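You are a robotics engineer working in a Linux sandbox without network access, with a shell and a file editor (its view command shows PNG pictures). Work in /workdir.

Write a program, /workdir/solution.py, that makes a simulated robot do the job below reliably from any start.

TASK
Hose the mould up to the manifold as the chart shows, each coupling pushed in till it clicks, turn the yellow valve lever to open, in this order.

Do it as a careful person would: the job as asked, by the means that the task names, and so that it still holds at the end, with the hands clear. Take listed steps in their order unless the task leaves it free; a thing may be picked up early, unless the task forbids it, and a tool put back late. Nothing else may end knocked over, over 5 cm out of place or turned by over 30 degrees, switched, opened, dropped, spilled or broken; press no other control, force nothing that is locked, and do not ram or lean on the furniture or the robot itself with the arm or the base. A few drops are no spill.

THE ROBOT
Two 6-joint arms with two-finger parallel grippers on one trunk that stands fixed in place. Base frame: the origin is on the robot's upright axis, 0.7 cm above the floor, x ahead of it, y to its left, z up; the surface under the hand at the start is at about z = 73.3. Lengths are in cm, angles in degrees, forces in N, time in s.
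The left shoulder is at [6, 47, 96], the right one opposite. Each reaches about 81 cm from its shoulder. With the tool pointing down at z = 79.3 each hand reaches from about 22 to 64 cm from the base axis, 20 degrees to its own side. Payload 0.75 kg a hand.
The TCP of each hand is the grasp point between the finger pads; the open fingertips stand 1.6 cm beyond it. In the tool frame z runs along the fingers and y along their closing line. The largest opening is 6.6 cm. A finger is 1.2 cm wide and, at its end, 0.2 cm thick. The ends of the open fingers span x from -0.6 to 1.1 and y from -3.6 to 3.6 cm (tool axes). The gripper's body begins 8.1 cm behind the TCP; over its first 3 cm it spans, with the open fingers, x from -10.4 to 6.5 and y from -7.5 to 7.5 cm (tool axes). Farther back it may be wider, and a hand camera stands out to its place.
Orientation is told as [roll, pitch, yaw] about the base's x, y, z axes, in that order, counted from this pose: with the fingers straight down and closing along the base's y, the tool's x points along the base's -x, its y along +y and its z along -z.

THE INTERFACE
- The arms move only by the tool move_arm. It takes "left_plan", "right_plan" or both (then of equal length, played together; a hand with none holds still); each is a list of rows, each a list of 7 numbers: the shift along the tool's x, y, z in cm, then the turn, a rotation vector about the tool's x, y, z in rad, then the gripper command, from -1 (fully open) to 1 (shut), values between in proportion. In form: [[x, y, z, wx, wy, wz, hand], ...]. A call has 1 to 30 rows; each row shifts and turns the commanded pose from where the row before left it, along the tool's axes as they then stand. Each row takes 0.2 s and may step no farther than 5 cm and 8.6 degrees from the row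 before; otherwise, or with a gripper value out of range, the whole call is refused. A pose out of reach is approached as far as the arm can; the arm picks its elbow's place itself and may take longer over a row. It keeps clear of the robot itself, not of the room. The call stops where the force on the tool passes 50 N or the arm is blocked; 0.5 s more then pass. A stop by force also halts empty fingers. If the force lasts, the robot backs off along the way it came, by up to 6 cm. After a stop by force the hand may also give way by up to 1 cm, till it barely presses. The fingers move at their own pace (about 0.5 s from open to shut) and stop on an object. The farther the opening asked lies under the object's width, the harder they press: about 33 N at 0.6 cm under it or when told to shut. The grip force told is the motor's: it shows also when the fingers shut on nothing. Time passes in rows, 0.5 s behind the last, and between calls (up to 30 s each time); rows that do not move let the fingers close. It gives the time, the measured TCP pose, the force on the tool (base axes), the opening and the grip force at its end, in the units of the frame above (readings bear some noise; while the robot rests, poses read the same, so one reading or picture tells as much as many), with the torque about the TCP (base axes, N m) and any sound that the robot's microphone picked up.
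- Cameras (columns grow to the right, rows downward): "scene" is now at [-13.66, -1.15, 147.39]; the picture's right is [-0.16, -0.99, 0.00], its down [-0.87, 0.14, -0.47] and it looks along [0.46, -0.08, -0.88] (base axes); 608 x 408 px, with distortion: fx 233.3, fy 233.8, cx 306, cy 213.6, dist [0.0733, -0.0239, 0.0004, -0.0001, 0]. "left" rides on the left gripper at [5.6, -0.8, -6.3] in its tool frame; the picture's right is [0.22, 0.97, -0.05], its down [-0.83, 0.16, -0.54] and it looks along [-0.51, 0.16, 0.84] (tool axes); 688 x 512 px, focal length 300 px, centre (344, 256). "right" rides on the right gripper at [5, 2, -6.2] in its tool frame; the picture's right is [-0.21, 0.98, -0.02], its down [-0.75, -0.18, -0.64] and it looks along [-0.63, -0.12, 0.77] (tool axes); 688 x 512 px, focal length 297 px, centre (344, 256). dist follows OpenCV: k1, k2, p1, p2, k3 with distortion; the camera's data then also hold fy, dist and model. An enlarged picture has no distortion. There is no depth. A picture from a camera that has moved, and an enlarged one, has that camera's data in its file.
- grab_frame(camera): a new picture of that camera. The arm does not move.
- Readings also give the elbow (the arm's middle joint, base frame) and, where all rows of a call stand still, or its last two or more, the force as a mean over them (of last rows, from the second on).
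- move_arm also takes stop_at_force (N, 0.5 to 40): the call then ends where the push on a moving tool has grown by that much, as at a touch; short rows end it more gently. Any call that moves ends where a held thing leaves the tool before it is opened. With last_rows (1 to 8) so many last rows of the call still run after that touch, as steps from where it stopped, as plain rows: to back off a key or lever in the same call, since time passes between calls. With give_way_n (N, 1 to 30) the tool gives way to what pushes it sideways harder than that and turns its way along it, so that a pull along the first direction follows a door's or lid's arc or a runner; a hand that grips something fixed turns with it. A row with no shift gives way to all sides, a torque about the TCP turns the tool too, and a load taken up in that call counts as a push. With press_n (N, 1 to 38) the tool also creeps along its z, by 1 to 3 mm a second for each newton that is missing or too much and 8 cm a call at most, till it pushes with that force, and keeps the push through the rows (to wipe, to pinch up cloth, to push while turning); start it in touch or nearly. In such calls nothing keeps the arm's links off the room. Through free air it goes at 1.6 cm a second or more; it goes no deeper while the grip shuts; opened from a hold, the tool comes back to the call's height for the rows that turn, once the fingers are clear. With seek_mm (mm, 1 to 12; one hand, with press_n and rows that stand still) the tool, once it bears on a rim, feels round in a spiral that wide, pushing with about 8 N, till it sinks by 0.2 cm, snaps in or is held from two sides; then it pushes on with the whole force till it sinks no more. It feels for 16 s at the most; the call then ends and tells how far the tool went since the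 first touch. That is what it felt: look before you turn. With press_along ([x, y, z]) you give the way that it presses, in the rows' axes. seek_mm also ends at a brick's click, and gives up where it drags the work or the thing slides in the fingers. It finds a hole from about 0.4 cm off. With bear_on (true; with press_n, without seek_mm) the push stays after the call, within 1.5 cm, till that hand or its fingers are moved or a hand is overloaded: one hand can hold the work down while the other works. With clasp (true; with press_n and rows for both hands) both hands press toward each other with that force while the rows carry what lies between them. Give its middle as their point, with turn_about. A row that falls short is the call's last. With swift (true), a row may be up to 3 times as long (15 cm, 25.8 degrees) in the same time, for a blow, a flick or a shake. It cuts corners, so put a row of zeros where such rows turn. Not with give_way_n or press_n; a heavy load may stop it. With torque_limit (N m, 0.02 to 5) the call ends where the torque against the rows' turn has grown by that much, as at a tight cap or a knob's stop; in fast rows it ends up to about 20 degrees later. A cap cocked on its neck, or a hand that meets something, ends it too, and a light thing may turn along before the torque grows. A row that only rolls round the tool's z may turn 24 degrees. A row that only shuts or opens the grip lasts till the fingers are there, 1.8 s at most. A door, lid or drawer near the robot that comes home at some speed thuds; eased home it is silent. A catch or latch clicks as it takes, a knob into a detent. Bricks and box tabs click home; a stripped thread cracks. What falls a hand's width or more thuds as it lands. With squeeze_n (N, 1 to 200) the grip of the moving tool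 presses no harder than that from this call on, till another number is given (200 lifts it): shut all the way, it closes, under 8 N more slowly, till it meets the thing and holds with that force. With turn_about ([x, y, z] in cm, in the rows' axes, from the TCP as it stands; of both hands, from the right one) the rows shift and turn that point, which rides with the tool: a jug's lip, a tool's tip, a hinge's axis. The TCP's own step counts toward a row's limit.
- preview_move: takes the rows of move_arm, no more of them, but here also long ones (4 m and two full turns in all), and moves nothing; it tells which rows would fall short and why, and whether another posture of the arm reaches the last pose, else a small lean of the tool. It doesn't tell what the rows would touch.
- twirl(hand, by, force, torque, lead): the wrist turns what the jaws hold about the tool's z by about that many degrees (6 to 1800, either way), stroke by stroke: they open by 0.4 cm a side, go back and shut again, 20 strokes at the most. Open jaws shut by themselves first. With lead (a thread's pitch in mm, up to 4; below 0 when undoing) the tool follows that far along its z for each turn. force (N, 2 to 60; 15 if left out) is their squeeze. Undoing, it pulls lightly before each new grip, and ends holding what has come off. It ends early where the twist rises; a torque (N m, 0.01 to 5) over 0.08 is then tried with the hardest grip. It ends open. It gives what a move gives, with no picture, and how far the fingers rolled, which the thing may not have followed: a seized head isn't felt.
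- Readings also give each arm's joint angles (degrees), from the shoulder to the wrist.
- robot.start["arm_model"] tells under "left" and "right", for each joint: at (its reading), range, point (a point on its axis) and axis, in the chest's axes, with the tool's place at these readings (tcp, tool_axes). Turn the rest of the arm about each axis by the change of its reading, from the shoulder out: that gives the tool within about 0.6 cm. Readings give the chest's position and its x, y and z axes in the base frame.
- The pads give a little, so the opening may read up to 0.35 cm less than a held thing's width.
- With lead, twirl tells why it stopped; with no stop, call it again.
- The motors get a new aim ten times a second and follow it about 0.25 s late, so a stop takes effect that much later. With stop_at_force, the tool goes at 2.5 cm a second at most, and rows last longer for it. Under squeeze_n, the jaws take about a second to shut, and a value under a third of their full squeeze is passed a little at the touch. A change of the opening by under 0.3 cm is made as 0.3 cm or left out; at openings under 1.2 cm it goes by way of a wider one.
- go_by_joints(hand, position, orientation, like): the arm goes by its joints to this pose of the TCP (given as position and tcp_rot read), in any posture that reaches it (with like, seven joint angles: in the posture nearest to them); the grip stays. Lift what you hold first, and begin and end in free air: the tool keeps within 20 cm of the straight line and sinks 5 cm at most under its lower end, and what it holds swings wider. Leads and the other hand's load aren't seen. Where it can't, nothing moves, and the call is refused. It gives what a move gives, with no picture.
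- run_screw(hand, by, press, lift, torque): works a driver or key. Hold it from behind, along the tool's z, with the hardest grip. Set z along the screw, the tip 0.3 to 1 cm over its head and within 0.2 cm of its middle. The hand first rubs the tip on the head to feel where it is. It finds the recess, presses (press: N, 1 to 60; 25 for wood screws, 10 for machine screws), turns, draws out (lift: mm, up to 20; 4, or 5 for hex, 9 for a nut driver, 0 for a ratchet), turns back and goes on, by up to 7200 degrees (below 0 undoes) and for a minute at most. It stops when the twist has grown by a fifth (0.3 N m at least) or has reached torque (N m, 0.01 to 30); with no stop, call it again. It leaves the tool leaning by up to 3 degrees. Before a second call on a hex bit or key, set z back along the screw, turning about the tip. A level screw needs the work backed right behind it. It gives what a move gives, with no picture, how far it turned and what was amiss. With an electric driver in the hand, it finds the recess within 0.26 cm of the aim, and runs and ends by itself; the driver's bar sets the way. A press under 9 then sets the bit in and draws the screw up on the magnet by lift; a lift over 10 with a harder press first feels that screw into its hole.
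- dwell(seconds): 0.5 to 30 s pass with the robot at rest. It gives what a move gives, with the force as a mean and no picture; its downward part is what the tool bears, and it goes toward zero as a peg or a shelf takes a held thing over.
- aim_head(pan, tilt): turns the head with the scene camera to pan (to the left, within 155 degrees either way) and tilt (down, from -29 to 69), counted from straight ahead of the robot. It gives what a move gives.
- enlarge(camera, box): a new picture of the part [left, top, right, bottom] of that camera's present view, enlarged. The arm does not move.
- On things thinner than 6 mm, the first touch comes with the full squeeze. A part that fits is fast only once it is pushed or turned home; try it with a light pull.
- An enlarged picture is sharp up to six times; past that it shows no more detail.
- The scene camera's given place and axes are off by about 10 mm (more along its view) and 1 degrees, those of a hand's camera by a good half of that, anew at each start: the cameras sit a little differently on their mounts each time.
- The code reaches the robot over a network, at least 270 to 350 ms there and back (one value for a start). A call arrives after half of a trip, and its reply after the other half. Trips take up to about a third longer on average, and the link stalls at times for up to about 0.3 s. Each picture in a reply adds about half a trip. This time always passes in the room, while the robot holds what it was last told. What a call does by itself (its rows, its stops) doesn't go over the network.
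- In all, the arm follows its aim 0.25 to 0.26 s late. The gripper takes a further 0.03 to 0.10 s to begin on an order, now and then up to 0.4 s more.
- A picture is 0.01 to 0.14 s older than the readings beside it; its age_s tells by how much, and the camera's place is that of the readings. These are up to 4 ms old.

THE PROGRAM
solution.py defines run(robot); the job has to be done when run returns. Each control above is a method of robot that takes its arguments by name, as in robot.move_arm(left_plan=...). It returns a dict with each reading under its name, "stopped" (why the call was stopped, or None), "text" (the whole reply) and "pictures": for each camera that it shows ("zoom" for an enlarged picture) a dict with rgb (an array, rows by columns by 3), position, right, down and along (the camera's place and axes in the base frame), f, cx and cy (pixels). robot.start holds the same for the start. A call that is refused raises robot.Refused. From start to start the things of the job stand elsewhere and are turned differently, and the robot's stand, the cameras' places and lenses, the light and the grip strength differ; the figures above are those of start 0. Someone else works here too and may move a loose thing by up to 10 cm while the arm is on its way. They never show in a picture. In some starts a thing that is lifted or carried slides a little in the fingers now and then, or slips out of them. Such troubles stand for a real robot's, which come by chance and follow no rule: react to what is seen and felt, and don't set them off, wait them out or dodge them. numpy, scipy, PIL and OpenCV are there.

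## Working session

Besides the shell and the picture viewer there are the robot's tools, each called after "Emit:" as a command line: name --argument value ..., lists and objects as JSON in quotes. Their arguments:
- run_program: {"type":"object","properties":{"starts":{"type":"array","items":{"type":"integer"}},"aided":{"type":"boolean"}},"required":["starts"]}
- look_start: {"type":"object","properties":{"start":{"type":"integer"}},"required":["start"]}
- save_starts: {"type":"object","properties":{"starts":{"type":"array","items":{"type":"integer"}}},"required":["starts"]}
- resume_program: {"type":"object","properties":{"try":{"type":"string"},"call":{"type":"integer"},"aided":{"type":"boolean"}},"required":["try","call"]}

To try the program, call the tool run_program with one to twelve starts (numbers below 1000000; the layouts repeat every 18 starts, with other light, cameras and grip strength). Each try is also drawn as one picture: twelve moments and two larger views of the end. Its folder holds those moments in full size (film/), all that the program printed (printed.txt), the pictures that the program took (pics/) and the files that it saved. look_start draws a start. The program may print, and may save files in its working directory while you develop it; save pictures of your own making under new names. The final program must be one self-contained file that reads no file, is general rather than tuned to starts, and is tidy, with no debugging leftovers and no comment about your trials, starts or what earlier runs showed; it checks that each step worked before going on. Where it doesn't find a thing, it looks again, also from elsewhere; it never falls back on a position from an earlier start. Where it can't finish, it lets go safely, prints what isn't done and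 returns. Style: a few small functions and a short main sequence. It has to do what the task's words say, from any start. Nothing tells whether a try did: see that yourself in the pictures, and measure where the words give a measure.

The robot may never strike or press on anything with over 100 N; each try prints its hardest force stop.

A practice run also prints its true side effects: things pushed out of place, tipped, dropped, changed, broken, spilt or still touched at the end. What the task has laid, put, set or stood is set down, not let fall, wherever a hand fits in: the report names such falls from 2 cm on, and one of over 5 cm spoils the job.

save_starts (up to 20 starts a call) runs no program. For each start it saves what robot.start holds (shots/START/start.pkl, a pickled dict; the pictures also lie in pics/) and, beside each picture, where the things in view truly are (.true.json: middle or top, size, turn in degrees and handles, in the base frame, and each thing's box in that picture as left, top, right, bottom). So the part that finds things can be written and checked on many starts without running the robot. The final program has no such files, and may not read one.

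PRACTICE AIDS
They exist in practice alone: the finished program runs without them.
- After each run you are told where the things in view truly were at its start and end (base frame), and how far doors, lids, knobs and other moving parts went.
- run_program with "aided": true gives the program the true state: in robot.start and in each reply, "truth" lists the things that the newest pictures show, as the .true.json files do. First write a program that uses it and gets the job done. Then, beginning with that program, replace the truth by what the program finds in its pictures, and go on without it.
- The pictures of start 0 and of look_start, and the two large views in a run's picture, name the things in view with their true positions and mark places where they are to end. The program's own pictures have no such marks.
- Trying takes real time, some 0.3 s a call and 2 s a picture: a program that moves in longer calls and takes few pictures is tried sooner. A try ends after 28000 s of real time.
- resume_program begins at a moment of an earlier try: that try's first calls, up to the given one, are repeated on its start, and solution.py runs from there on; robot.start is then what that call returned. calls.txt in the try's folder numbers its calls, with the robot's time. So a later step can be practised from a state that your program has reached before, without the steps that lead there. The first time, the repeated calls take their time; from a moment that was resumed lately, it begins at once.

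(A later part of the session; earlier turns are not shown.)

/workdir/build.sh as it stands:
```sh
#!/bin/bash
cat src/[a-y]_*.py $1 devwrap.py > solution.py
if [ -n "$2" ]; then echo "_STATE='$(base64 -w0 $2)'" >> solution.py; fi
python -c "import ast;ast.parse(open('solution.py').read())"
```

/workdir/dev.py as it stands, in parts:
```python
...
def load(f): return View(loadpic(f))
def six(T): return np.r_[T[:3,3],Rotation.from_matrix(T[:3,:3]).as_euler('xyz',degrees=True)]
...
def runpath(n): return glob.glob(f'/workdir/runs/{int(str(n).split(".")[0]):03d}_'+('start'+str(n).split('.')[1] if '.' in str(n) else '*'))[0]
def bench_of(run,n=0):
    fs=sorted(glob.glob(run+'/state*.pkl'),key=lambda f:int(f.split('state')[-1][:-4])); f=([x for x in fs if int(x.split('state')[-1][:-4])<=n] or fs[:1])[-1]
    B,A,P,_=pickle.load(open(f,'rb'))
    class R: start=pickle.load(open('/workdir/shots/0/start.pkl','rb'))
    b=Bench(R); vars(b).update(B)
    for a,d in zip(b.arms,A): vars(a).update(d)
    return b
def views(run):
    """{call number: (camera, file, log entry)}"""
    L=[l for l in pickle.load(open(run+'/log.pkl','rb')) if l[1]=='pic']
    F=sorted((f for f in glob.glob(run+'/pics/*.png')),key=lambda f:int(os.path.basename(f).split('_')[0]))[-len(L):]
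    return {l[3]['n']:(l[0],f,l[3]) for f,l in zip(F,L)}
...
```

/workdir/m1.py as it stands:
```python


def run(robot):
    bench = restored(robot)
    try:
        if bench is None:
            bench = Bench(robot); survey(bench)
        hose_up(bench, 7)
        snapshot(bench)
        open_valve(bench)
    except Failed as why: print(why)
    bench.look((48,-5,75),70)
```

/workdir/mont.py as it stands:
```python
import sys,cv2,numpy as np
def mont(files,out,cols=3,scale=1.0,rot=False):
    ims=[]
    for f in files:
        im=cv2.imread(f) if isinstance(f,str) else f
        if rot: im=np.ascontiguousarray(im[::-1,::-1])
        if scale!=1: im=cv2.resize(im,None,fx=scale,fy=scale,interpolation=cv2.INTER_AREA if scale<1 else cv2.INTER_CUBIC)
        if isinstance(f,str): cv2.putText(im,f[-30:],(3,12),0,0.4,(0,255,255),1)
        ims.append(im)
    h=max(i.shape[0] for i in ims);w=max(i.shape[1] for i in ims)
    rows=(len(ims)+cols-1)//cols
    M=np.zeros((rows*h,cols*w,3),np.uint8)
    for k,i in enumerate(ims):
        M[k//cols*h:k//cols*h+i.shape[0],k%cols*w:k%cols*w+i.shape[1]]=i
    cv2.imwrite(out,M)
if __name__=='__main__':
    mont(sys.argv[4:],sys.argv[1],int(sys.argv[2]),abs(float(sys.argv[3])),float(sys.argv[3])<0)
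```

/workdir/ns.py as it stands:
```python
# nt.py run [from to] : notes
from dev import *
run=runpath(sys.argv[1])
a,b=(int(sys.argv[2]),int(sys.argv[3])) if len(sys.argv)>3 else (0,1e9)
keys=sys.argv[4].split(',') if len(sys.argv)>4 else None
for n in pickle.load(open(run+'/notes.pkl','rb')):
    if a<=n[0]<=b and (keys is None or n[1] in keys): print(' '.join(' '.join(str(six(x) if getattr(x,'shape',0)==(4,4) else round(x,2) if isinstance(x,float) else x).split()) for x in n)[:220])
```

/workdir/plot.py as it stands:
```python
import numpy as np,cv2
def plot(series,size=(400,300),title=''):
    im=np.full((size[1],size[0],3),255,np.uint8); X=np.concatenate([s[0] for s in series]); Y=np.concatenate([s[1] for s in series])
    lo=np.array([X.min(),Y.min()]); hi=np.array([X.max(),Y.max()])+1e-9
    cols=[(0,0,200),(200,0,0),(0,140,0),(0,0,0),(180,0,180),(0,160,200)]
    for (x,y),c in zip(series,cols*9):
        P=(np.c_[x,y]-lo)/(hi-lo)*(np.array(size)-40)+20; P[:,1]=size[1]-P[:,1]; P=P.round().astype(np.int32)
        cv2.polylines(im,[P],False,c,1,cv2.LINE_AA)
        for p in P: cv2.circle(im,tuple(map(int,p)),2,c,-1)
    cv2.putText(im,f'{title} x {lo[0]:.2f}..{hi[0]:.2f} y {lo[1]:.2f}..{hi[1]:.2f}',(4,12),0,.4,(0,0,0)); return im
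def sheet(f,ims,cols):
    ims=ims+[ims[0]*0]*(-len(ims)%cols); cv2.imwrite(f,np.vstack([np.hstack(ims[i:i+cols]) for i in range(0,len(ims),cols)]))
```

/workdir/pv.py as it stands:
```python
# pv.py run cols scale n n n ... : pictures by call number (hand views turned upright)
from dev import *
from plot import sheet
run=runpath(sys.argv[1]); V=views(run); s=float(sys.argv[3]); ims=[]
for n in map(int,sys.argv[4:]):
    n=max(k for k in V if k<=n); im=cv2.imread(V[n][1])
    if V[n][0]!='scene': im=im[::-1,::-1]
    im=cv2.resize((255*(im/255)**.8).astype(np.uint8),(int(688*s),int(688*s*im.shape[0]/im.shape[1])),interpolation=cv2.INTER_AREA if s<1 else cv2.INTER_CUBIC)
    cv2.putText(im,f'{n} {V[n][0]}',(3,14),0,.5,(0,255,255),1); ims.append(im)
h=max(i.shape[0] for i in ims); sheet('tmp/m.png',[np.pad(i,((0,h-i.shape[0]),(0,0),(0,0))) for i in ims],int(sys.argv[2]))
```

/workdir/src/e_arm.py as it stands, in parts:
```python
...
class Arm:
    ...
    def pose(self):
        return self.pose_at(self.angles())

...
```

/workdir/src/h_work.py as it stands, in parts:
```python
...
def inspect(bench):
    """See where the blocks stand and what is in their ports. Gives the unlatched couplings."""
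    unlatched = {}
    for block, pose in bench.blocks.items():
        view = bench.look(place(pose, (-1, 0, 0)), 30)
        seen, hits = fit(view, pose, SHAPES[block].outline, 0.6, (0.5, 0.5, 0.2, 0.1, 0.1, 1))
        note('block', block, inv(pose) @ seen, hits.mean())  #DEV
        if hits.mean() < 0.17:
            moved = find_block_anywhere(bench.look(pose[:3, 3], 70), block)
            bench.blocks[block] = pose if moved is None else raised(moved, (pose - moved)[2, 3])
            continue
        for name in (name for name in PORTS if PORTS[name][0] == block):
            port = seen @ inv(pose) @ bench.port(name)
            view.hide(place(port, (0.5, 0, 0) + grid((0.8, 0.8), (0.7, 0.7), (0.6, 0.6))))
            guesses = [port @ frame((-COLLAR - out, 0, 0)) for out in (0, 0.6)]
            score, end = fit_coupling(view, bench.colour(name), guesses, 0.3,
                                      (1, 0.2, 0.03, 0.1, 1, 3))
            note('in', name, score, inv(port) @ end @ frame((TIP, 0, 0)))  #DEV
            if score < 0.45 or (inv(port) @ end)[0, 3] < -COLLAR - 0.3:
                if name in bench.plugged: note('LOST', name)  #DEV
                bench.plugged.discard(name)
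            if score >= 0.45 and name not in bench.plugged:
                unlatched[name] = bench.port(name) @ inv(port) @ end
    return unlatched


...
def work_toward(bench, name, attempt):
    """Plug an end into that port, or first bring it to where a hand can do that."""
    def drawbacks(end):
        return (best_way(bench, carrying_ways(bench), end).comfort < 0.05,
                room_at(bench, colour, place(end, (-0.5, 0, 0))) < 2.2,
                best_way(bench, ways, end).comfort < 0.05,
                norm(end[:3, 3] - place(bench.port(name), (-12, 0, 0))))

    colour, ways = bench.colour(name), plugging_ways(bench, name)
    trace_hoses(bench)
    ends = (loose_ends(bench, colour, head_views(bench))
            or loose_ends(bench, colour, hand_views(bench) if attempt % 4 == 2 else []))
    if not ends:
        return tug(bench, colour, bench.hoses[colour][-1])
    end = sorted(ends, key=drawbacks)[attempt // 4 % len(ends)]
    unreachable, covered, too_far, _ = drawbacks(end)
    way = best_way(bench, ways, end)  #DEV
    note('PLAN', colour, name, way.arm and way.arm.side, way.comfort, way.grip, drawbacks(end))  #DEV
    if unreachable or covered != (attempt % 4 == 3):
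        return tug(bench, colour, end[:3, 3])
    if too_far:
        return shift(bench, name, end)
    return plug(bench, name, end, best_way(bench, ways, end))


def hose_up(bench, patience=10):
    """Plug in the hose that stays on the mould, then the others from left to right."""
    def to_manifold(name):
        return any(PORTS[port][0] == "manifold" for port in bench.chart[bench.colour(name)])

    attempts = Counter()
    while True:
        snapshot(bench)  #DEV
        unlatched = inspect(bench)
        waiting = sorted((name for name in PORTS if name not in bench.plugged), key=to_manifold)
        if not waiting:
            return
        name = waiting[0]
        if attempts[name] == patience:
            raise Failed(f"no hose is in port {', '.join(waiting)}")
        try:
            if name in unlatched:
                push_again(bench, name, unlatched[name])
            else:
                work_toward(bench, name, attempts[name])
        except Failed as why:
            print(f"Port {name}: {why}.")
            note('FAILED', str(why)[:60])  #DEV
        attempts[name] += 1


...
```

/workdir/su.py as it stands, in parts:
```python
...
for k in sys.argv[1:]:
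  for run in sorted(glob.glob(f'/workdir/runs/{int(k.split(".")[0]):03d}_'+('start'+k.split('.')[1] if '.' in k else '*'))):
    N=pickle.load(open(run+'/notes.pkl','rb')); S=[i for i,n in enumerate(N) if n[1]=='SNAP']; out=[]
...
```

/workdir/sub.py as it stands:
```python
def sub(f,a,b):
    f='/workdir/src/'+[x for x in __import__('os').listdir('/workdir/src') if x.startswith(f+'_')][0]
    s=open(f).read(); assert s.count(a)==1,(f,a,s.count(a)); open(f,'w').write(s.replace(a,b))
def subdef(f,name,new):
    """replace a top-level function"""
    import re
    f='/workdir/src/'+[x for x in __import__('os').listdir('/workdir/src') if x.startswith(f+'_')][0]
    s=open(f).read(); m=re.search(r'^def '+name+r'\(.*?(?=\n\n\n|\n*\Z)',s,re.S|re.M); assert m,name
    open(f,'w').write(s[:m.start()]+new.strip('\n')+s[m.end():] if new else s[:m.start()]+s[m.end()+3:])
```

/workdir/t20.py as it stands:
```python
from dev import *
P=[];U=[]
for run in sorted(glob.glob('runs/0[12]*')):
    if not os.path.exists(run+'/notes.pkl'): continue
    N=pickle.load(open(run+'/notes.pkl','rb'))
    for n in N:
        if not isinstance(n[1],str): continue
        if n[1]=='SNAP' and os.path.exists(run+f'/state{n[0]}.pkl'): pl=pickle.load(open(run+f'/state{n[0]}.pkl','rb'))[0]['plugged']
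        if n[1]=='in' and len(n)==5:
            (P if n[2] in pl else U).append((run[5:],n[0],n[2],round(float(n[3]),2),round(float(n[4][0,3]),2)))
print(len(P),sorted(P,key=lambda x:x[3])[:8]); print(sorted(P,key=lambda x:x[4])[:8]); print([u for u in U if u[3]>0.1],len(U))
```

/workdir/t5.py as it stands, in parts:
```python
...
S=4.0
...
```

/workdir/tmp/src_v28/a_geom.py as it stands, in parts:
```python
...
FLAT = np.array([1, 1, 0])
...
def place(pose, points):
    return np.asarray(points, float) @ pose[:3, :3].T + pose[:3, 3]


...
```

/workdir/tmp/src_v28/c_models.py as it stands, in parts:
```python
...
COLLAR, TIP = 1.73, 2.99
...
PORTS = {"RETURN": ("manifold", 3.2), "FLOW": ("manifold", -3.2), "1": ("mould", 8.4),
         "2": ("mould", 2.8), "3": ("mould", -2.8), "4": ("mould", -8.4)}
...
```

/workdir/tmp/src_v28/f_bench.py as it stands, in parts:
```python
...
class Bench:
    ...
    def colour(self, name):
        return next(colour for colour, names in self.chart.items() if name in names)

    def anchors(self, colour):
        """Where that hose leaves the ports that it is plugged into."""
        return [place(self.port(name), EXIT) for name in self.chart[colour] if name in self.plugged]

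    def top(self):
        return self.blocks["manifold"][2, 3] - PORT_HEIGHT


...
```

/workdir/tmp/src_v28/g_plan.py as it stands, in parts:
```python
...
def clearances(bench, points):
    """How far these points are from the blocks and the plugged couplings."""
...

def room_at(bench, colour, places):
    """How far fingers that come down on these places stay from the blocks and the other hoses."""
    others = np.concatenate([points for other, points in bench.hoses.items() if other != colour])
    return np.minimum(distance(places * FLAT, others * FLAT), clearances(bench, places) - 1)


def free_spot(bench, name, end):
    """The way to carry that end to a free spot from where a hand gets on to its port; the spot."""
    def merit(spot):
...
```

View /workdir/tmp/m.png

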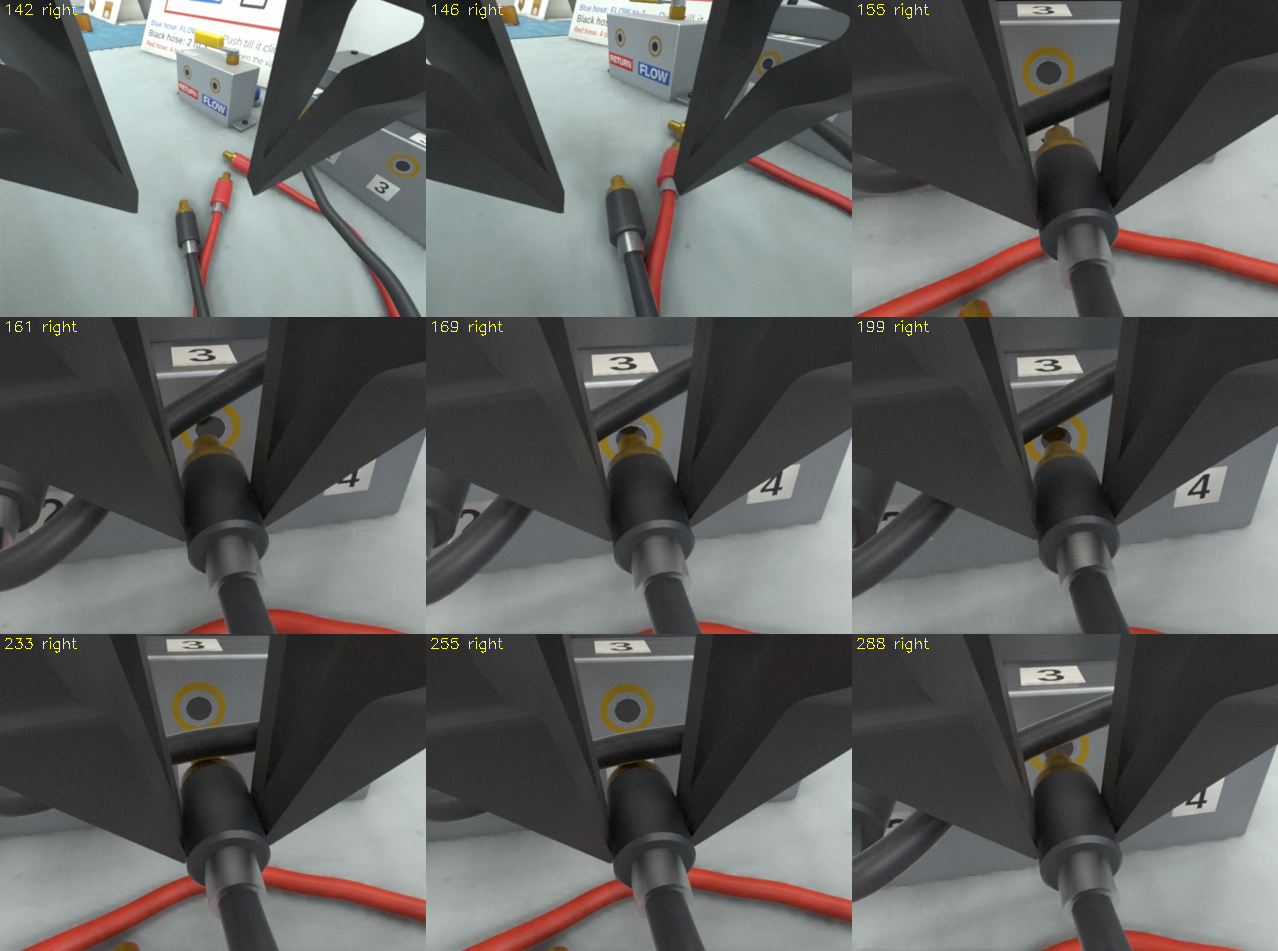

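```bash
cd /workdir && sed -i "s/if not os.path.exists(run+'\/notes.pkl'): continue/if not os.path.exists(run+'\/notes.pkl') or not os.path.getsize(run+'\/notes.pkl'): continue/" t20.py; python t20.py; cat > fl.py <<'E'
# fl.py cols scale run... : first overview and last picture
from dev import *
from plot import sheet
ims=[]; s=float(sys.argv[2])
for k in sys.argv[3:]:
  for run in sorted(glob.glob(f'/workdir/runs/{int(k.split(".")[0]):03d}_'+('start'+k.split('.')[1] if '.' in k else '*'))):
    V=views(run); N=pickle.load(open(run+'/notes.pkl','rb')); a=[n[0] for n in N if n[1]=='SNAP'][0]
    ks=[k for k in V if a<k and V[k][0]=='scene' and json.load(open(V[k][1][:-4]+'.json'))['f']<1100]
    for n in (ks[0],ks[-1]):
        im=cv2.resize((255*(cv2.imread(V[n][1])/255)**.85).astype(np.uint8),(int(608*s),int(408*s)),interpolation=cv2.INTER_AREA)
        cv2.putText(im,run[14:],(3,im.shape[0]-5),0,.45,(0,255,255),1); ims.append(im)
sheet('tmp/m.png',ims,int(sys.argv[1]))
E
rm -f tmp/m.png; python fl.py 4 0.55 21 28; python su.py 21 28.0 28.9 28.13 28.16
```

```text
615 [('028_start7', 221, 'FLOW', 0.44, 1.2), ('015_start13', 298, '3', 0.45, 1.34), ('028_start13', 292, 'FLOW', 0.45, 1.34), ('028_start13', 360, '2', 0.45, 1.07), ('028_start7', 127, '2', 0.45, 1.25), ('028_start7', 190, '2', 0.45, 1.25), ('015_start3', 326, '2', 0.46, 1.32), ('015_start13', 272, '3', 0.47, 1.35)]
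[('015_start0', 315, 'FLOW', 0.51, 0.71), ('015_start0', 298, 'FLOW', 0.54, 0.75), ('015_start0', 217, 'FLOW', 0.51, 1.02), ('015_start0', 247, 'FLOW', 0.5, 1.03), ('015_start0', 264, 'FLOW', 0.5, 1.05), ('015_start0', 281, 'FLOW', 0.5, 1.05), ('015_start0', 428, 'RETURN', 0.52, 1.07), ('015_start0', 445, 'RETURN', 0.52, 1.07)]
[('015_start0', 47, 'RETURN', 0.17, 1.5), ('015_start0', 64, 'RETURN', 0.17, 1.52), ('015_start0', 94, 'FLOW', 0.2, 0.77), ('015_start0', 111, 'FLOW', 0.2, 1.52), ('015_start0', 129, 'FLOW', 0.2, 1.5), ('015_start0', 148, 'FLOW', 0.2, 1.51), ('015_start0', 165, 'FLOW', 0.22, 0.73), ('015_start0', 195, 'FLOW', 0.53, 0.96), ('015_start0', 217, '1', 0.12, 1.46), ('015_start0', 247, '2', 0.2, 1.38), ('015_start0', 264, '2', 0.2, 1.39), ('015_start0', 281, '2', 0.2, 1.51), ('015_start0', 298, '2', 0.2, 1.39), ('015_start0', 315, '2', 0.18, 1.38), ('015_start0', 332, '2', 0.19, 1.38), ('015_start0', 349, '2', 0.2, 1.4), ('015_start0', 366, '2', 0.2, 1.38), ('015_start0', 383, '2', 0.2, 1.51), ('015_start0', 428, '3', 0.19, 1.48), ('015_start0', 445, '3', 0.2, 1.48), ('015_start0', 450, '3', 0.21, 1.48), ('015_start0', 455, '3', 0.19, 1.48), ('015_start0', 460, '4', 0.12, 1.52), ('015_start13', 41, 'RETURN', 0.21, 0.77), ('015_start13', 76, 'FLOW', 0.22, 1.55), ('015_start13', 93, 'FLOW', 0.23, 1.59), ('015_start13', 178, '2', 0.17, 1.44), ('015_start13', 195, '2', 0.19, 1.41), ('015_start13', 226, '3', 0.16, 1.53), ('015_start2', 43, 'RETURN', 0.21, 0.76), ('015_start2', 74, 'FLOW', 0.24, 0.92), ('015_start2', 98, 'FLOW', 0.26, 0.94), ('015_start2', 138, 'FLOW', 0.26, 1.64), ('015_start2', 163, '1', 0.19, 0.89), ('015_start2', 240, '1', 0.16, 1.04), ('015_start2', 262, '1', 0.16, 1.01), ('015_start2', 287, '2', 0.24, 0.95), ('015_start2', 304, '2', 0.26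, 0.95), ('015_start2', 322, '2', 0.25, 0.94), ('015_start2', 339, '2', 0.26, 0.94), ('015_start2', 391, '3', 0.24, 0.93), ('015_start2', 421, '4', 0.18, 0.94), ('015_start3', 49, 'RETURN', 0.13, 1.49), ('015_start3', 80, 'FLOW', 0.22, 1.55), ('015_start3', 97, 'FLOW', 0.22, 1.55), ('015_start3', 118, 'FLOW', 0.24, 1.54), ('015_start3', 149, '1', 0.15, 0.71), ('015_start3', 179, '2', 0.23, 1.35), ('015_start3', 196, '2', 0.22, 1.34), ('015_start3', 213, '2', 0.23, 1.35), ('015_start3', 229, '2', 0.22, 1.35), ('015_start3', 264, '3', 0.23, 1.37), ('015_start3', 295, '4', 0.13, 1.47), ('016_start0', 47, 'RETURN', 0.24, 1.42), ('016_start0', 66, 'RETURN', 0.24, 1.43), ('016_start0', 120, '2', 0.13, 1.7), ('016_start11', 47, 'FLOW', 0.16, 1.05), ('016_start11', 66, 'RETURN', 0.18, 1.6), ('016_start11', 117, 'FLOW', 0.15, 1.0), ('016_start11', 136, 'FLOW', 0.16, 0.94), ('016_start11', 164, 'FLOW', 0.16, 1.08), ('016_start11', 183, 'FLOW', 0.13, 1.02), ('016_start11', 205, 'FLOW', 0.16, 1.06), ('016_start11', 301, 'FLOW', 0.16, 1.07), ('016_start11', 305, 'FLOW', 0.22, 1.68), ('016_start11', 322, 'FLOW', 0.18, 1.06), ('016_start11', 341, 'FLOW', 0.15, 1.05), ('016_start11', 342, '3', 0.11, 1.49), ('016_start11', 395, 'FLOW', 0.22, 1.68), ('016_start11', 418, 'FLOW', 0.16, 1.07), ('016_start11', 440, 'FLOW', 0.22, 1.45), ('016_start11', 462, 'FLOW', 0.2, 1.68), ('016_start11', 485, 'FLOW', 0.18, 1.44), ('016_start11', 508, 'FLOW', 0.15, 1.01), ('016_start2', 45, 'RETURN', 0.22, 1.55), ('016_start2', 46, '2', 0.18, 1.44), ('016_start2', 46, '3', 0.2, 1.45), ('016_start2', 64, 'RETURN', 0.2, 1.5), ('016_start2', 65, '2', 0.18, 1.45), ('016_start2', 65, '3', 0.2, 1.45), ('016_start2', 99, '2', 0.18, 1.45), ('016_start2', 99, '3', 0.2, 1.46), ('016_start2', 135, '2', 0.18, 1.43), ('016_start2',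 135, '3', 0.2, 1.45), ('016_start2', 167, '2', 0.18, 1.44), ('016_start2', 167, '3', 0.2, 1.45), ('016_start2', 189, '2', 0.18, 1.43), ('016_start2', 189, '3', 0.2, 1.45), ('016_start2', 223, '3', 0.2, 1.45), ('016_start4', 48, '3', 0.13, 1.4), ('016_start4', 67, '3', 0.13, 1.49), ('016_start4', 85, 'RETURN', 0.25, 1.54), ('016_start4', 86, '2', 0.11, 0.73), ('016_start4', 86, '3', 0.13, 1.46), ('016_start4', 116, '3', 0.15, 1.43), ('016_start4', 146, '3', 0.13, 1.4), ('016_start4', 177, '2', 0.11, 0.69), ('016_start4', 215, '2', 0.11, 0.68), ('016_start4', 215, '3', 0.13, 1.76), ('016_start4', 260, '2', 0.11, 0.71), ('016_start4', 307, '2', 0.11, 0.69), ('016_start4', 337, '3', 0.13, 1.63), ('016_start4', 395, '3', 0.11, 0.84), ('016_start4', 407, '3', 0.13, 1.75), ('016_start4', 501, '3', 0.13, 1.76), ('016_start4', 533, '3', 0.11, 1.27), ('016_start6', 60, 'RETURN', 0.22, 1.58), ('021_start1', 49, 'RETURN', 0.2, 1.53), ('021_start1', 50, '2', 0.16, 1.44), ('021_start1', 50, '3', 0.16, 1.37), ('021_start1', 68, 'RETURN', 0.2, 1.51), ('021_start1', 69, '2', 0.18, 1.44), ('021_start1', 69, '3', 0.15, 1.46), ('021_start1', 100, 'RETURN', 0.2, 1.51), ('021_start1', 101, '3', 0.15, 1.36), ('021_start1', 112, 'RETURN', 0.2, 1.53), ('021_start1', 113, '3', 0.15, 1.37), ('021_start1', 144, 'RETURN', 0.2, 1.51), ('021_start12', 49, 'FLOW', 0.2, 1.66), ('021_start12', 50, '2', 0.2, 1.48), ('021_start12', 50, '3', 0.15, 1.68), ('021_start12', 69, '2', 0.22, 1.55), ('021_start12', 69, '3', 0.13, 1.74), ('021_start12', 98, '3', 0.13, 1.73), ('021_start12', 117, '3', 0.16, 1.66), ('021_start12', 146, 'FLOW', 0.22, 1.66), ('021_start4', 47, 'RETURN', 0.11, 1.71), ('021_start4', 48, '3', 0.11, 0.85), ('021_start4', 84, 'RETURN', 0.12, 1.71), ('021_start4', 116, 'RETURN', 0.24, 1.52),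 ('021_start5', 45, 'RETURN', 0.16, 1.74), ('021_start5', 45, 'FLOW', 0.18, 0.66), ('021_start5', 66, 'RETURN', 0.16, 1.73), ('021_start5', 100, 'RETURN', 0.18, 1.74), ('021_start5', 100, 'FLOW', 0.15, 0.94), ('021_start5', 112, 'RETURN', 0.16, 1.75), ('021_start5', 124, 'RETURN', 0.16, 1.72), ('021_start5', 157, 'RETURN', 0.18, 1.76), ('028_start0', 47, 'RETURN', 0.27, 1.43), ('028_start0', 48, '3', 0.15, 1.29), ('028_start0', 82, 'RETURN', 0.27, 1.43), ('028_start0', 114, 'RETURN', 0.25, 1.43), ('028_start13', 41, 'RETURN', 0.13, 1.64), ('028_start13', 41, 'FLOW', 0.22, 1.33), ('028_start13', 62, 'RETURN', 0.13, 1.66), ('028_start13', 62, 'FLOW', 0.2, 1.77), ('028_start13', 97, 'RETURN', 0.13, 1.63), ('028_start13', 97, 'FLOW', 0.22, 1.33), ('028_start13', 110, 'RETURN', 0.18, 1.54), ('028_start13', 110, 'FLOW', 0.22, 1.33), ('028_start13', 123, 'RETURN', 0.13, 1.65), ('028_start13', 123, 'FLOW', 0.22, 1.33), ('028_start13', 155, 'RETURN', 0.18, 1.68), ('028_start13', 155, 'FLOW', 0.22, 1.33), ('028_start13', 187, 'FLOW', 0.24, 1.34), ('028_start13', 199, 'FLOW', 0.22, 1.33), ('028_start13', 211, 'FLOW', 0.22, 1.77), ('028_start13', 229, 'FLOW', 0.24, 1.33), ('028_start13', 242, 'FLOW', 0.22, 1.77), ('028_start14', 49, 'FLOW', 0.24, 1.39), ('028_start14', 50, '3', 0.15, 1.46), ('028_start14', 68, 'FLOW', 0.25, 1.38), ('028_start14', 69, '3', 0.15, 1.46), ('028_start14', 99, '3', 0.15, 1.46), ('028_start14', 111, 'RETURN', 0.16, 1.76), ('028_start14', 111, 'FLOW', 0.25, 1.39), ('028_start14', 112, '3', 0.15, 1.45), ('028_start14', 124, 'FLOW', 0.22, 1.39), ('028_start14', 125, '3', 0.15, 1.46), ('028_start14', 137, 'RETURN', 0.13, 1.74), ('028_start14', 137, 'FLOW', 0.24, 1.38), ('028_start14', 138, '3', 0.15, 1.45), ('028_start14', 219, 'RETURN', 0.16, 1.75), ('028_start14',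 219, 'FLOW', 0.15, 0.89), ('028_start14', 220, '3', 0.15, 1.46), ('028_start14', 241, 'FLOW', 0.25, 1.39), ('028_start14', 242, '3', 0.11, 1.15), ('028_start14', 263, 'FLOW', 0.25, 1.39), ('028_start14', 264, '3', 0.15, 1.34), ('028_start14', 341, 'RETURN', 0.13, 1.73), ('028_start14', 341, 'FLOW', 0.25, 1.38), ('028_start14', 342, '3', 0.2, 1.49), ('028_start16', 49, 'RETURN', 0.22, 1.46), ('028_start16', 49, 'FLOW', 0.29, 1.34), ('028_start16', 50, '2', 0.15, 1.41), ('028_start16', 50, '3', 0.15, 1.71), ('028_start16', 80, 'RETURN', 0.2, 1.66), ('028_start16', 81, '3', 0.16, 1.46), ('028_start16', 113, 'RETURN', 0.2, 1.66), ('028_start16', 113, 'FLOW', 0.29, 1.34), ('028_start7', 41, 'RETURN', 0.22, 1.61), ('028_start7', 62, 'RETURN', 0.22, 1.6), ('028_start7', 94, 'RETURN', 0.22, 1.61), ('028_start7', 126, 'RETURN', 0.24, 1.43), ('028_start7', 126, 'FLOW', 0.18, 1.68), ('028_start7', 234, 'FLOW', 0.47, 1.19), ('028_start7', 259, 'FLOW', 0.49, 1.32), ('028_start7', 283, 'FLOW', 0.45, 1.32), ('028_start7', 310, 'FLOW', 0.53, 1.33), ('028_start7', 335, 'FLOW', 0.53, 1.25), ('028_start7', 360, 'FLOW', 0.55, 1.31), ('028_start9', 41, 'RETURN', 0.22, 1.48), ('028_start9', 42, '2', 0.13, 1.57), ('028_start9', 62, 'RETURN', 0.11, 0.67), ('028_start9', 63, '2', 0.11, 1.53), ('028_start9', 96, 'RETURN', 0.22, 1.48), ('028_start9', 97, '3', 0.15, 1.53), ('028_start9', 128, 'RETURN', 0.22, 1.48), ('028_start9', 183, 'RETURN', 0.2, 1.47)] 682
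021_start1 @48 shift black l t28 | @67 2 r0.8 t16 F24 | @99 TUG black r t22 op0.59 | @111 3 r0.8 t22 F24 | @143 RET l0.8 t16 F20 | @180 shift blue r t22 | @200 FLO l0.2 t4 F28 STOP STOP | @233 1 r0.6 t16 h13 FAIL is not where it was seen | @258 1 r0.6 t16 h23 F24 STOP | @291 TUG red r t22 op0.62 | @303 4 r1.0 t16 F24 | @340 lever [90, -1] STOP
021_start12 @48 shift black l t28 | @67 2 r1.0 t16 F12 | @96 shift black l t28 | @115 3 r1.0 t16 F16 | @145 RET l0.7 t16 F16 | @180 FLO r0.5 t22 F12 | @212 1 r0.8 t16 F16 | @244 4 r1.0 t16 F16 | @276 lever [87, 0]
021_start4 @46 2 r0.3 t28 F28 | @83 3 r0.9 t16 F24 | @115 RET r0.4 t16 F16 | @145 FLO r0.6 t16 F20 | @176 TUG blue r t10 op0.63 | @191 1 r1.0 t16 F20 | @222 TUG red r t22 op0.59 | @237 4 r0.8 t10 F28 | @272 lever [88, 1] STOP
021_start5 @44 shift black l t22 | @65 2 r0.9 t16 F24 | @99 TUG black r t22 op0.5 | @111 TUG black r t22 op0.5 STOP FAIL he right arm was stopped | @123 3 r0.8 t16 F28 | @156 RET l0.9 t16 F24 | @188 FLO r0.7 t16 h22 F28 STOP STOP STOP | @221 TUG blue r t22 op0.58 STOP FAIL he right arm was stopped | @233 1 r0.8 t16 F20 | @264 TUG red r t22 op0.65 STOP FAIL he right arm was stopped | @279 TUG red l t28 op0.61 | @294 4 r0.7 t22 F28 | @332 lever [88, 0] STOP
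028_start0 @46 2 r0.2 t28 F28 | @81 3 r1.0 t16 F24 | @113 RET l0.2 t28 F24 | @148 shift blue r t10 | @170 FLO l0.7 t16 F16 | @200 1 r0.8 t16 F24 | @232 TUG red r t22 op0.62 | @245 4 r1.0 t16 F28 | @286 lever [89, 57, 52, 48, 46, 42] STOP STOP STOP STOP STOP STOP
028_start9 @40 shift black l t28 | @61 2 r1.0 t16 F24 | @95 3 r1.0 t16 F24 | @127 RET l0.6 t16 runs11/4 F16 FAIL not click in port RETURN | @182 RET l0.6 t16 F20 | @218 FLO r0.6 t16 F16 | @248 1 r1.0 t16 F24 | @280 4 r0.7 t4 F24 | @314 lever [87, 87, 87, 83, 75, 59] STOP STOP STOP STOP STOP STOP
028_start13 @40 shift black l t28 | @61 2 r0.8 t16 F28 | @96 TUG black r t10 op0.59 | @109 TUG black r t-2 op0.56 | @122 3 r0.7 t4 F24 | @154 RET r0.6 t16 F24 | @186 FLO r0.4 t22 FAIL is not where it was seen | @198 FLO r0.4 t22 FAIL is not where it was seen | @210 FLO r0.4 t22 STOP FAIL he right arm was stopped | @228 TUG blue r t4 op0.87 STOP FAIL he right arm was stopped | @241 FLO r0.3 t4 F20 | @278 TUG blue r t22 op0.59 | @291 1 r0.8 t16 F28 | @325 4 r0.6 t22 F28 | @360 lever [88, 85, -2] STOP STOP
028_start16 @48 2 r0.5 t28 F20 | @79 3 r0.1 t28 F24 | @112 RET l0.8 t22 runs8/3 F24 | @157 FLO r0.5 t10 F24 | @189 1 r0.8 t16 F20 | @226 TUG red r t22 op0.65 | @239 4 r1.0 t16 op2.2 FAIL coupling was not gripped | @255 TUG red r t28 op0.65 | @268 4 r1.0 t16 F24 | @302 lever [87, 84, 82, 80, 64, 45] STOP STOP STOP STOP STOP STOP
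```

View /workdir/tmp/m.png

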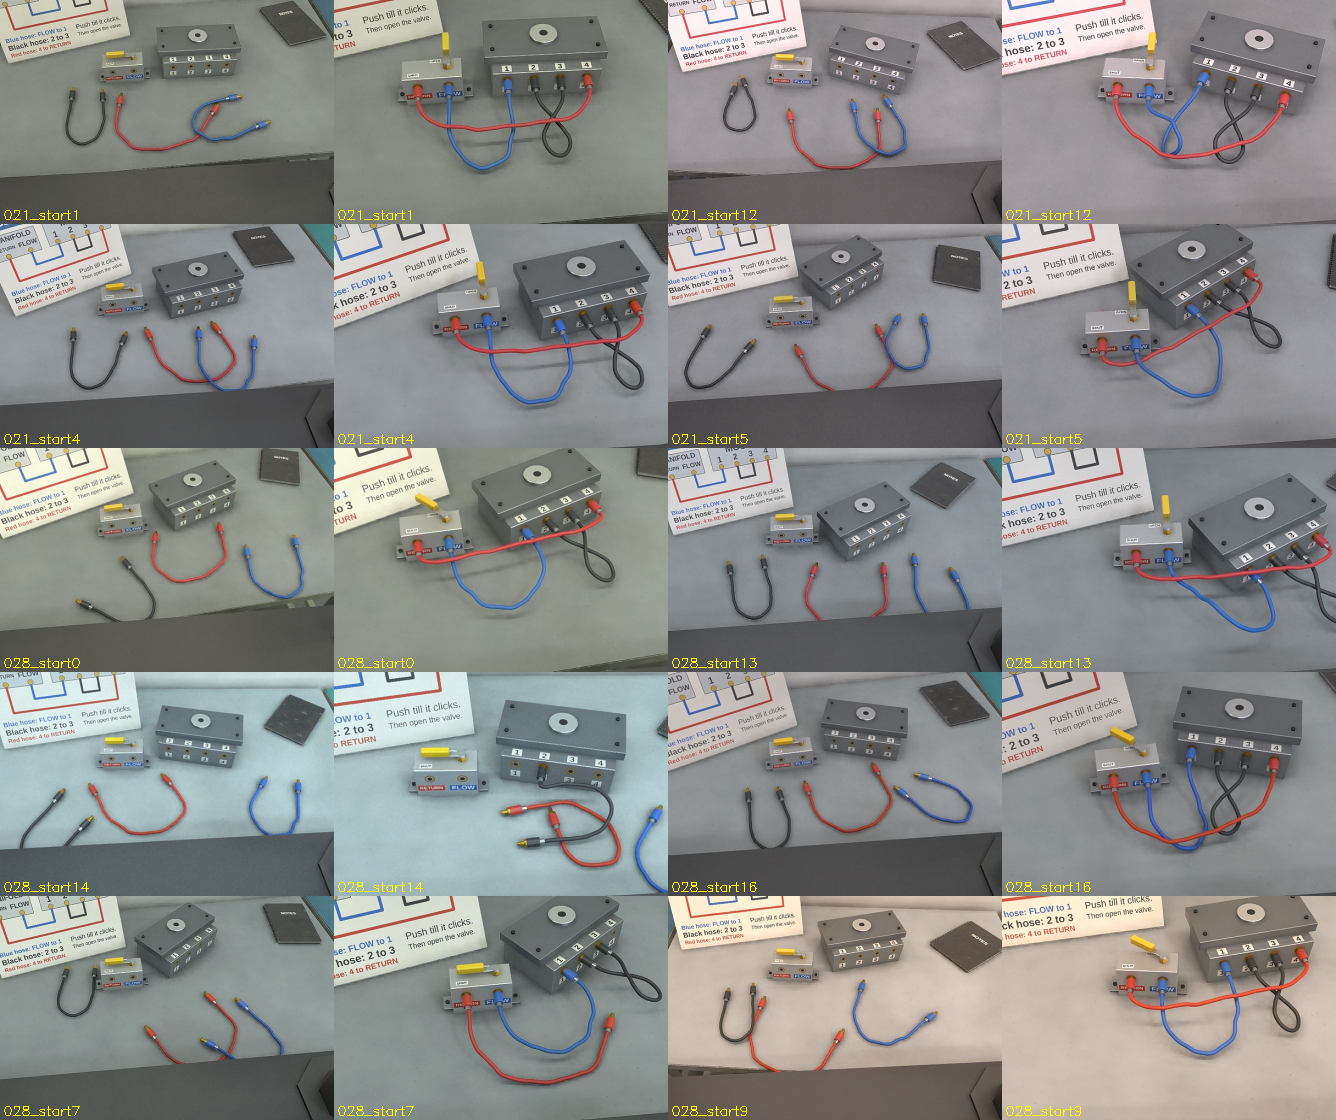

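```bash
cd /workdir && rm -f tmp/m.png; python pv.py 28.13 4 0.48 99 112 125 189 192 204 216 220 231 244 281 294; python ns.py 28.13 186 241 STOP,refit,down | cut -c1-150; python ns.py 21.5 111 279 STOP | cut -c1-110
```

```text
192 refit 0.7
194 refit 0.68
196 refit 0.0
204 refit 0.7
206 refit 0.68
208 refit 0.0
216 refit 0.71
218 refit 0.68
220 refit 0.6
222 down [ 37.72 -36.22 74.86 0.01 1.19 -12.28] [ 0.1 1.2 0.37 0.03 -0.02 0.01] [-8.5, 1.9, 11.4]
224 down [ 37.72 -36.22 74.86 0.01 1.19 -12.28] [ 0.18 0.99 0.35 0.02 -0.01 0.01] [-10.0, 4.5, 14.7]
226 STOP ['stopped in row 4 (right hand): the held thing left the tool; the commanded pose is now the measured one']
238 STOP ['stopped in row 18 (right hand): the arm was blocked; the commanded pose is now the measured one']
120 STOP ['stopped in row 6 (right hand): the force on the tool passed its limit at 50 N (the readings are fro
215 STOP ['stopped in row 5 (right hand): the arm was blocked; the commanded pose is now the measured one']
216 STOP ['stopped in row 18 (right hand): the arm was blocked; the commanded pose is now the measured one']
217 STOP ['stopped in row 18 (right hand): the arm was blocked; the commanded pose is now the measured one']
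230 STOP ['stopped in row 7 (right hand): the force on the tool passed its limit at 50 N (the readings are fro
276 STOP ['stopped in row 4 (right hand): the force on the tool passed its limit at 54 N (the readings are fro
```

View /workdir/tmp/m.png

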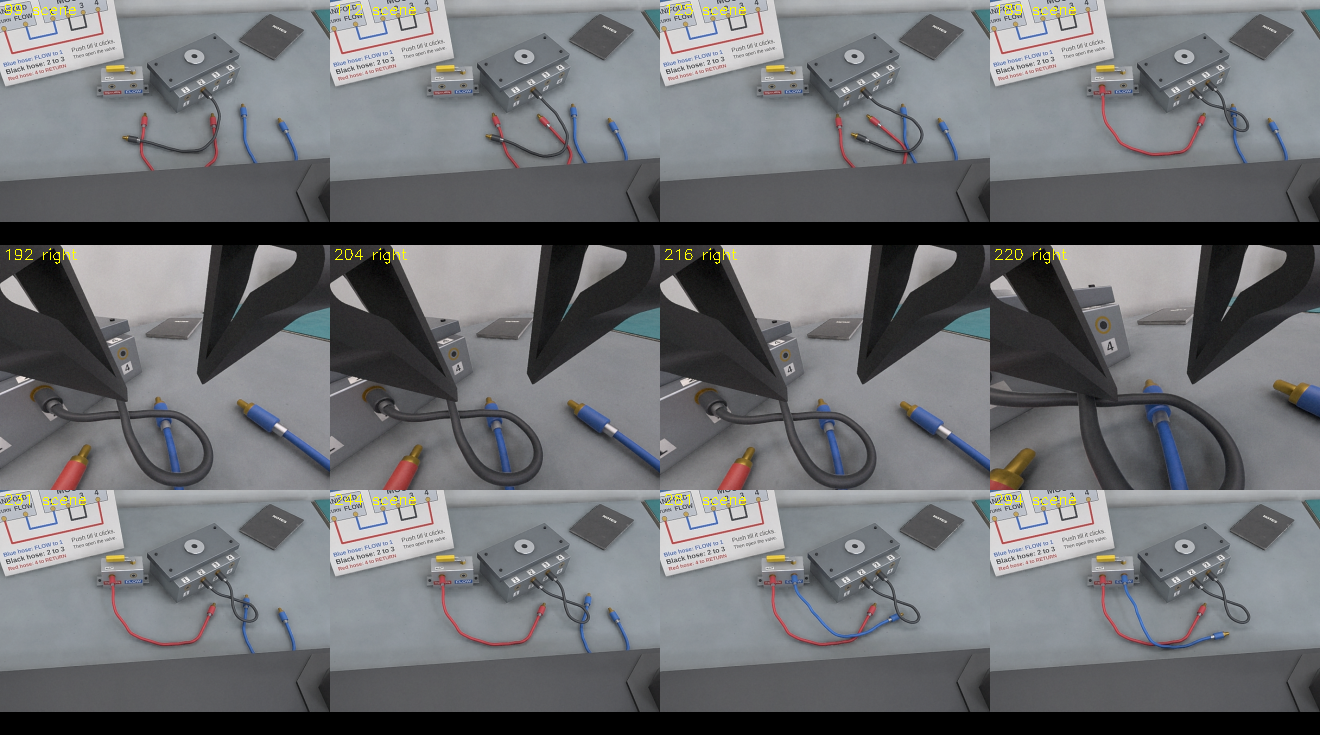

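```bash
cd /workdir && cat t11.py | head -30; python - <<'E'
from dev import *
for k,n in (('21.5',120),('21.5',230),('21.5',276),('28.13',238)):
    run=runpath(k); b=bench_of(run,n); a=b.arms[1]; N=pickle.load(open(run+'/notes.pkl','rb')); S=[x for x in N if x[1]=='SHIFT' and x[0]<=n][-1]
    print(k,'top',round(b.top(),1),'hold',six(S[7]),'goal',six(S[8])[:3])
    for l in pickle.load(open(run+'/log.pkl','rb')):
        if n-3<=l[3]['n']<=n and l[1]=='call': a.reply=l[3]; print('  ',l[3]['n'],len(l[2].get('right_plan',[])),six(a.pose())[:3],a['wrist_force'],a['opening'])
b=bench_of(runpath('28.13'),199); print(b.hoses['black'][::3].round(1).tolist(), b.anchors('black'))
E
grep -o '"name": "black hose"[^}]*' runs/028_start13/printed.txt | head -2
```

```text
from t5 import *
sheet('tmp/m.png',[topview(*mk(s),str(s),[t for t in truth(s) if t['name'].endswith(' hose')]) for s in (10,11,15,6,8,17)],3)
for s in (10,11,15,6,8,17):
    b,E=mk(s); print(s,six(b.blocks['mould']),six(b.blocks['manifold']))
print([ (t['name'],{k:v for k,v in t.items() if k in('size','centre','yaw')}) for t in truth(11)])
21.5 top 74.2 hold [34.74 -9.12 74.8   0.    0.   86.26] goal [44.74 -9.12 74.8 ]
   117 10 [ 34.29 -11.17  78.95] [-5.6, -7.0, 3.7] 4.0
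   118 8 [34.74 -9.16 75.87] [-10.0, -14.0, 10.7] 4.03
   119 1 [34.52 -8.97 75.87] [-9.2, -11.5, 12.0] 0.5
   120 18 [34.61 -8.97 75.88] [2.8, 1.2, 5.9] 0.5
21.5 top 74.3 hold [ 38.08 -15.34  74.88   0.     0.    -9.43] goal [38.08 -5.34 74.88]
   227 10 [ 36.26 -15.33  79.15] [-3.2, -3.2, 4.7] 4.03
   228 8 [ 37.76 -15.54  75.88] [-8.1, -9.5, 9.4] 4.0
   229 1 [ 37.86 -15.33  75.86] [-4.7, -2.3, 6.3] 0.58
   230 18 [ 37.9  -15.21  75.91] [2.1, 4.8, 5.2] 0.58
21.5 top 74.3 hold [ 25.75  -5.1   74.88   0.     0.   113.17] goal [25.75  4.9  74.88]
   273 10 [25.99 -7.04 78.96] [-5.2, -8.3, 4.5] 4.03
   274 8 [25.84 -5.27 75.94] [-6.9, -13.4, 10.5] 4.1
   275 1 [25.6  -5.14 75.92] [-6.7, -13.2, 11.0] 0.65
   276 18 [25.68 -5.08 75.94] [3.6, 3.4, 4.8] 0.65
28.13 top 74.2 hold [ 32.45 -35.41  74.93   0.     0.   -20.94] goal [ 32.45 -45.41  74.93]
   235 8 [ 32.79 -35.47  76.17] [-6.1, -0.2, 23.3] 4.03
   236 1 [ 32.4  -36.68  76.1 ] [-10.3, -10.9, 36.5] 0.87
   237 4 [ 32.21 -35.87  76.55] [1.3, 0.6, -8.7] 0.65
   238 18 [ 34.17 -39.33  77.77] [1.3, 6.6, -0.1] 0.62
[[39.4, -26.6, 79.7], [38.8, -27.0, 79.7], [37.6, -28.2, 79.6], [36.9, -30.1, 79.3], [36.8, -31.9, 79.2], [35.8, -32.6, 79.0], [35.3, -32.8, 78.9], [38.9, -32.3, 79.5], [39.1, -32.2, 79.5], [33.6, -32.7, 78.7], [32.9, -32.9, 78.6], [41.2, -31.7, 79.7], [41.7, -31.6, 79.7], [31.2, -32.5, 78.4], [33.9, -36.4, 78.5], [33.6, -36.6, 78.4], [29.3, -34.6, 77.9], [31.8, -37.3, 78.1], [30.9, -37.2, 78.0], [30.4, -37.2, 77.9]] [array([ 39.75, -26.29,  79.67]), array([ 42.26, -31.29,  79.73])]
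```

```bash
cd /workdir && cat > tmp/ed.py <<'E'
from sub import *
subdef('g','room_at','''
def room_at(bench, colour, places):
    """How far fingers that come down on these places stay from the blocks and the other hoses."""
    others = np.concatenate([points for other, points in bench.hoses.items() if other != colour])
    flare = 0.5 * (others[:, 2] - bench.top() - 0.5)
    gaps = norm((places[..., None, :] - others) * FLAT, axis=-1) - flare
    return np.minimum(gaps.min(-1), clearances(bench, places) - 1)
''')
sub('h','''place(end, (-0.5, 0, 0))) < 2.2,''','''place(end, (-0.3, 0, 0))) < 1.6,''')
sub('h','''    end = sorted(ends, key=drawbacks)[attempt // 4 % len(ends)]''','''    end = sorted(ends, key=drawbacks)[attempt // 5 % len(ends)]''')
sub('h','''covered != (attempt % 4 == 3):''','''covered != (attempt % 3 == 2):''')
sub('h','''if score < 0.45 or (inv(port) @ end)[0, 3] < -COLLAR - 0.3:''','''if score < 0.34 or (inv(port) @ end)[0, 3] < -COLLAR - 0.35:''')
sub('h','''if score >= 0.45 and name''','''if score >= 0.38 and name''')
sub('h','''    """Plug in the hose that stays on the mould, then the others from left to right."""
    def to_manifold(name):
        return any(PORTS[port][0] == "manifold" for port in bench.chart[bench.colour(name)])
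''','''    """Plug in the hose that stays on the mould from the right, then the others from the left."""
    def turn(name):
        across = any(PORTS[port][0] == "manifold" for port in bench.chart[bench.colour(name)])
        return list(PORTS).index(name) * (1 if across else -1)
''')
sub('h','key=to_manifold','key=turn')
E
PYTHONPATH=. python tmp/ed.py; python - <<'E'
from dev import *
run=runpath('15.0'); V=views(run)
for n in (195,217,281,298,315): print(n,[t['centre'] for t in V[n][2]['truth'] if t['name']=='blue coupling'])
E
sed -i 's/hose_up(bench, 7)/hose_up(bench, 8)/' m1.py; ./build.sh m1.py
```

```text
195 [[50.1, 5.3, 78.8], [38.4, -27.7, 74.3]]
217 [[50.1, 5.2, 78.8], [38.5, -27.7, 74.3]]
281 [[50.1, 5.2, 78.9], [51.4, -10.8, 78.9]]
298 [[50.1, 5.2, 78.9], [51.4, -10.8, 78.9]]
315 [[50.1, 5.2, 78.9], [51.4, -10.8, 78.9]]
```

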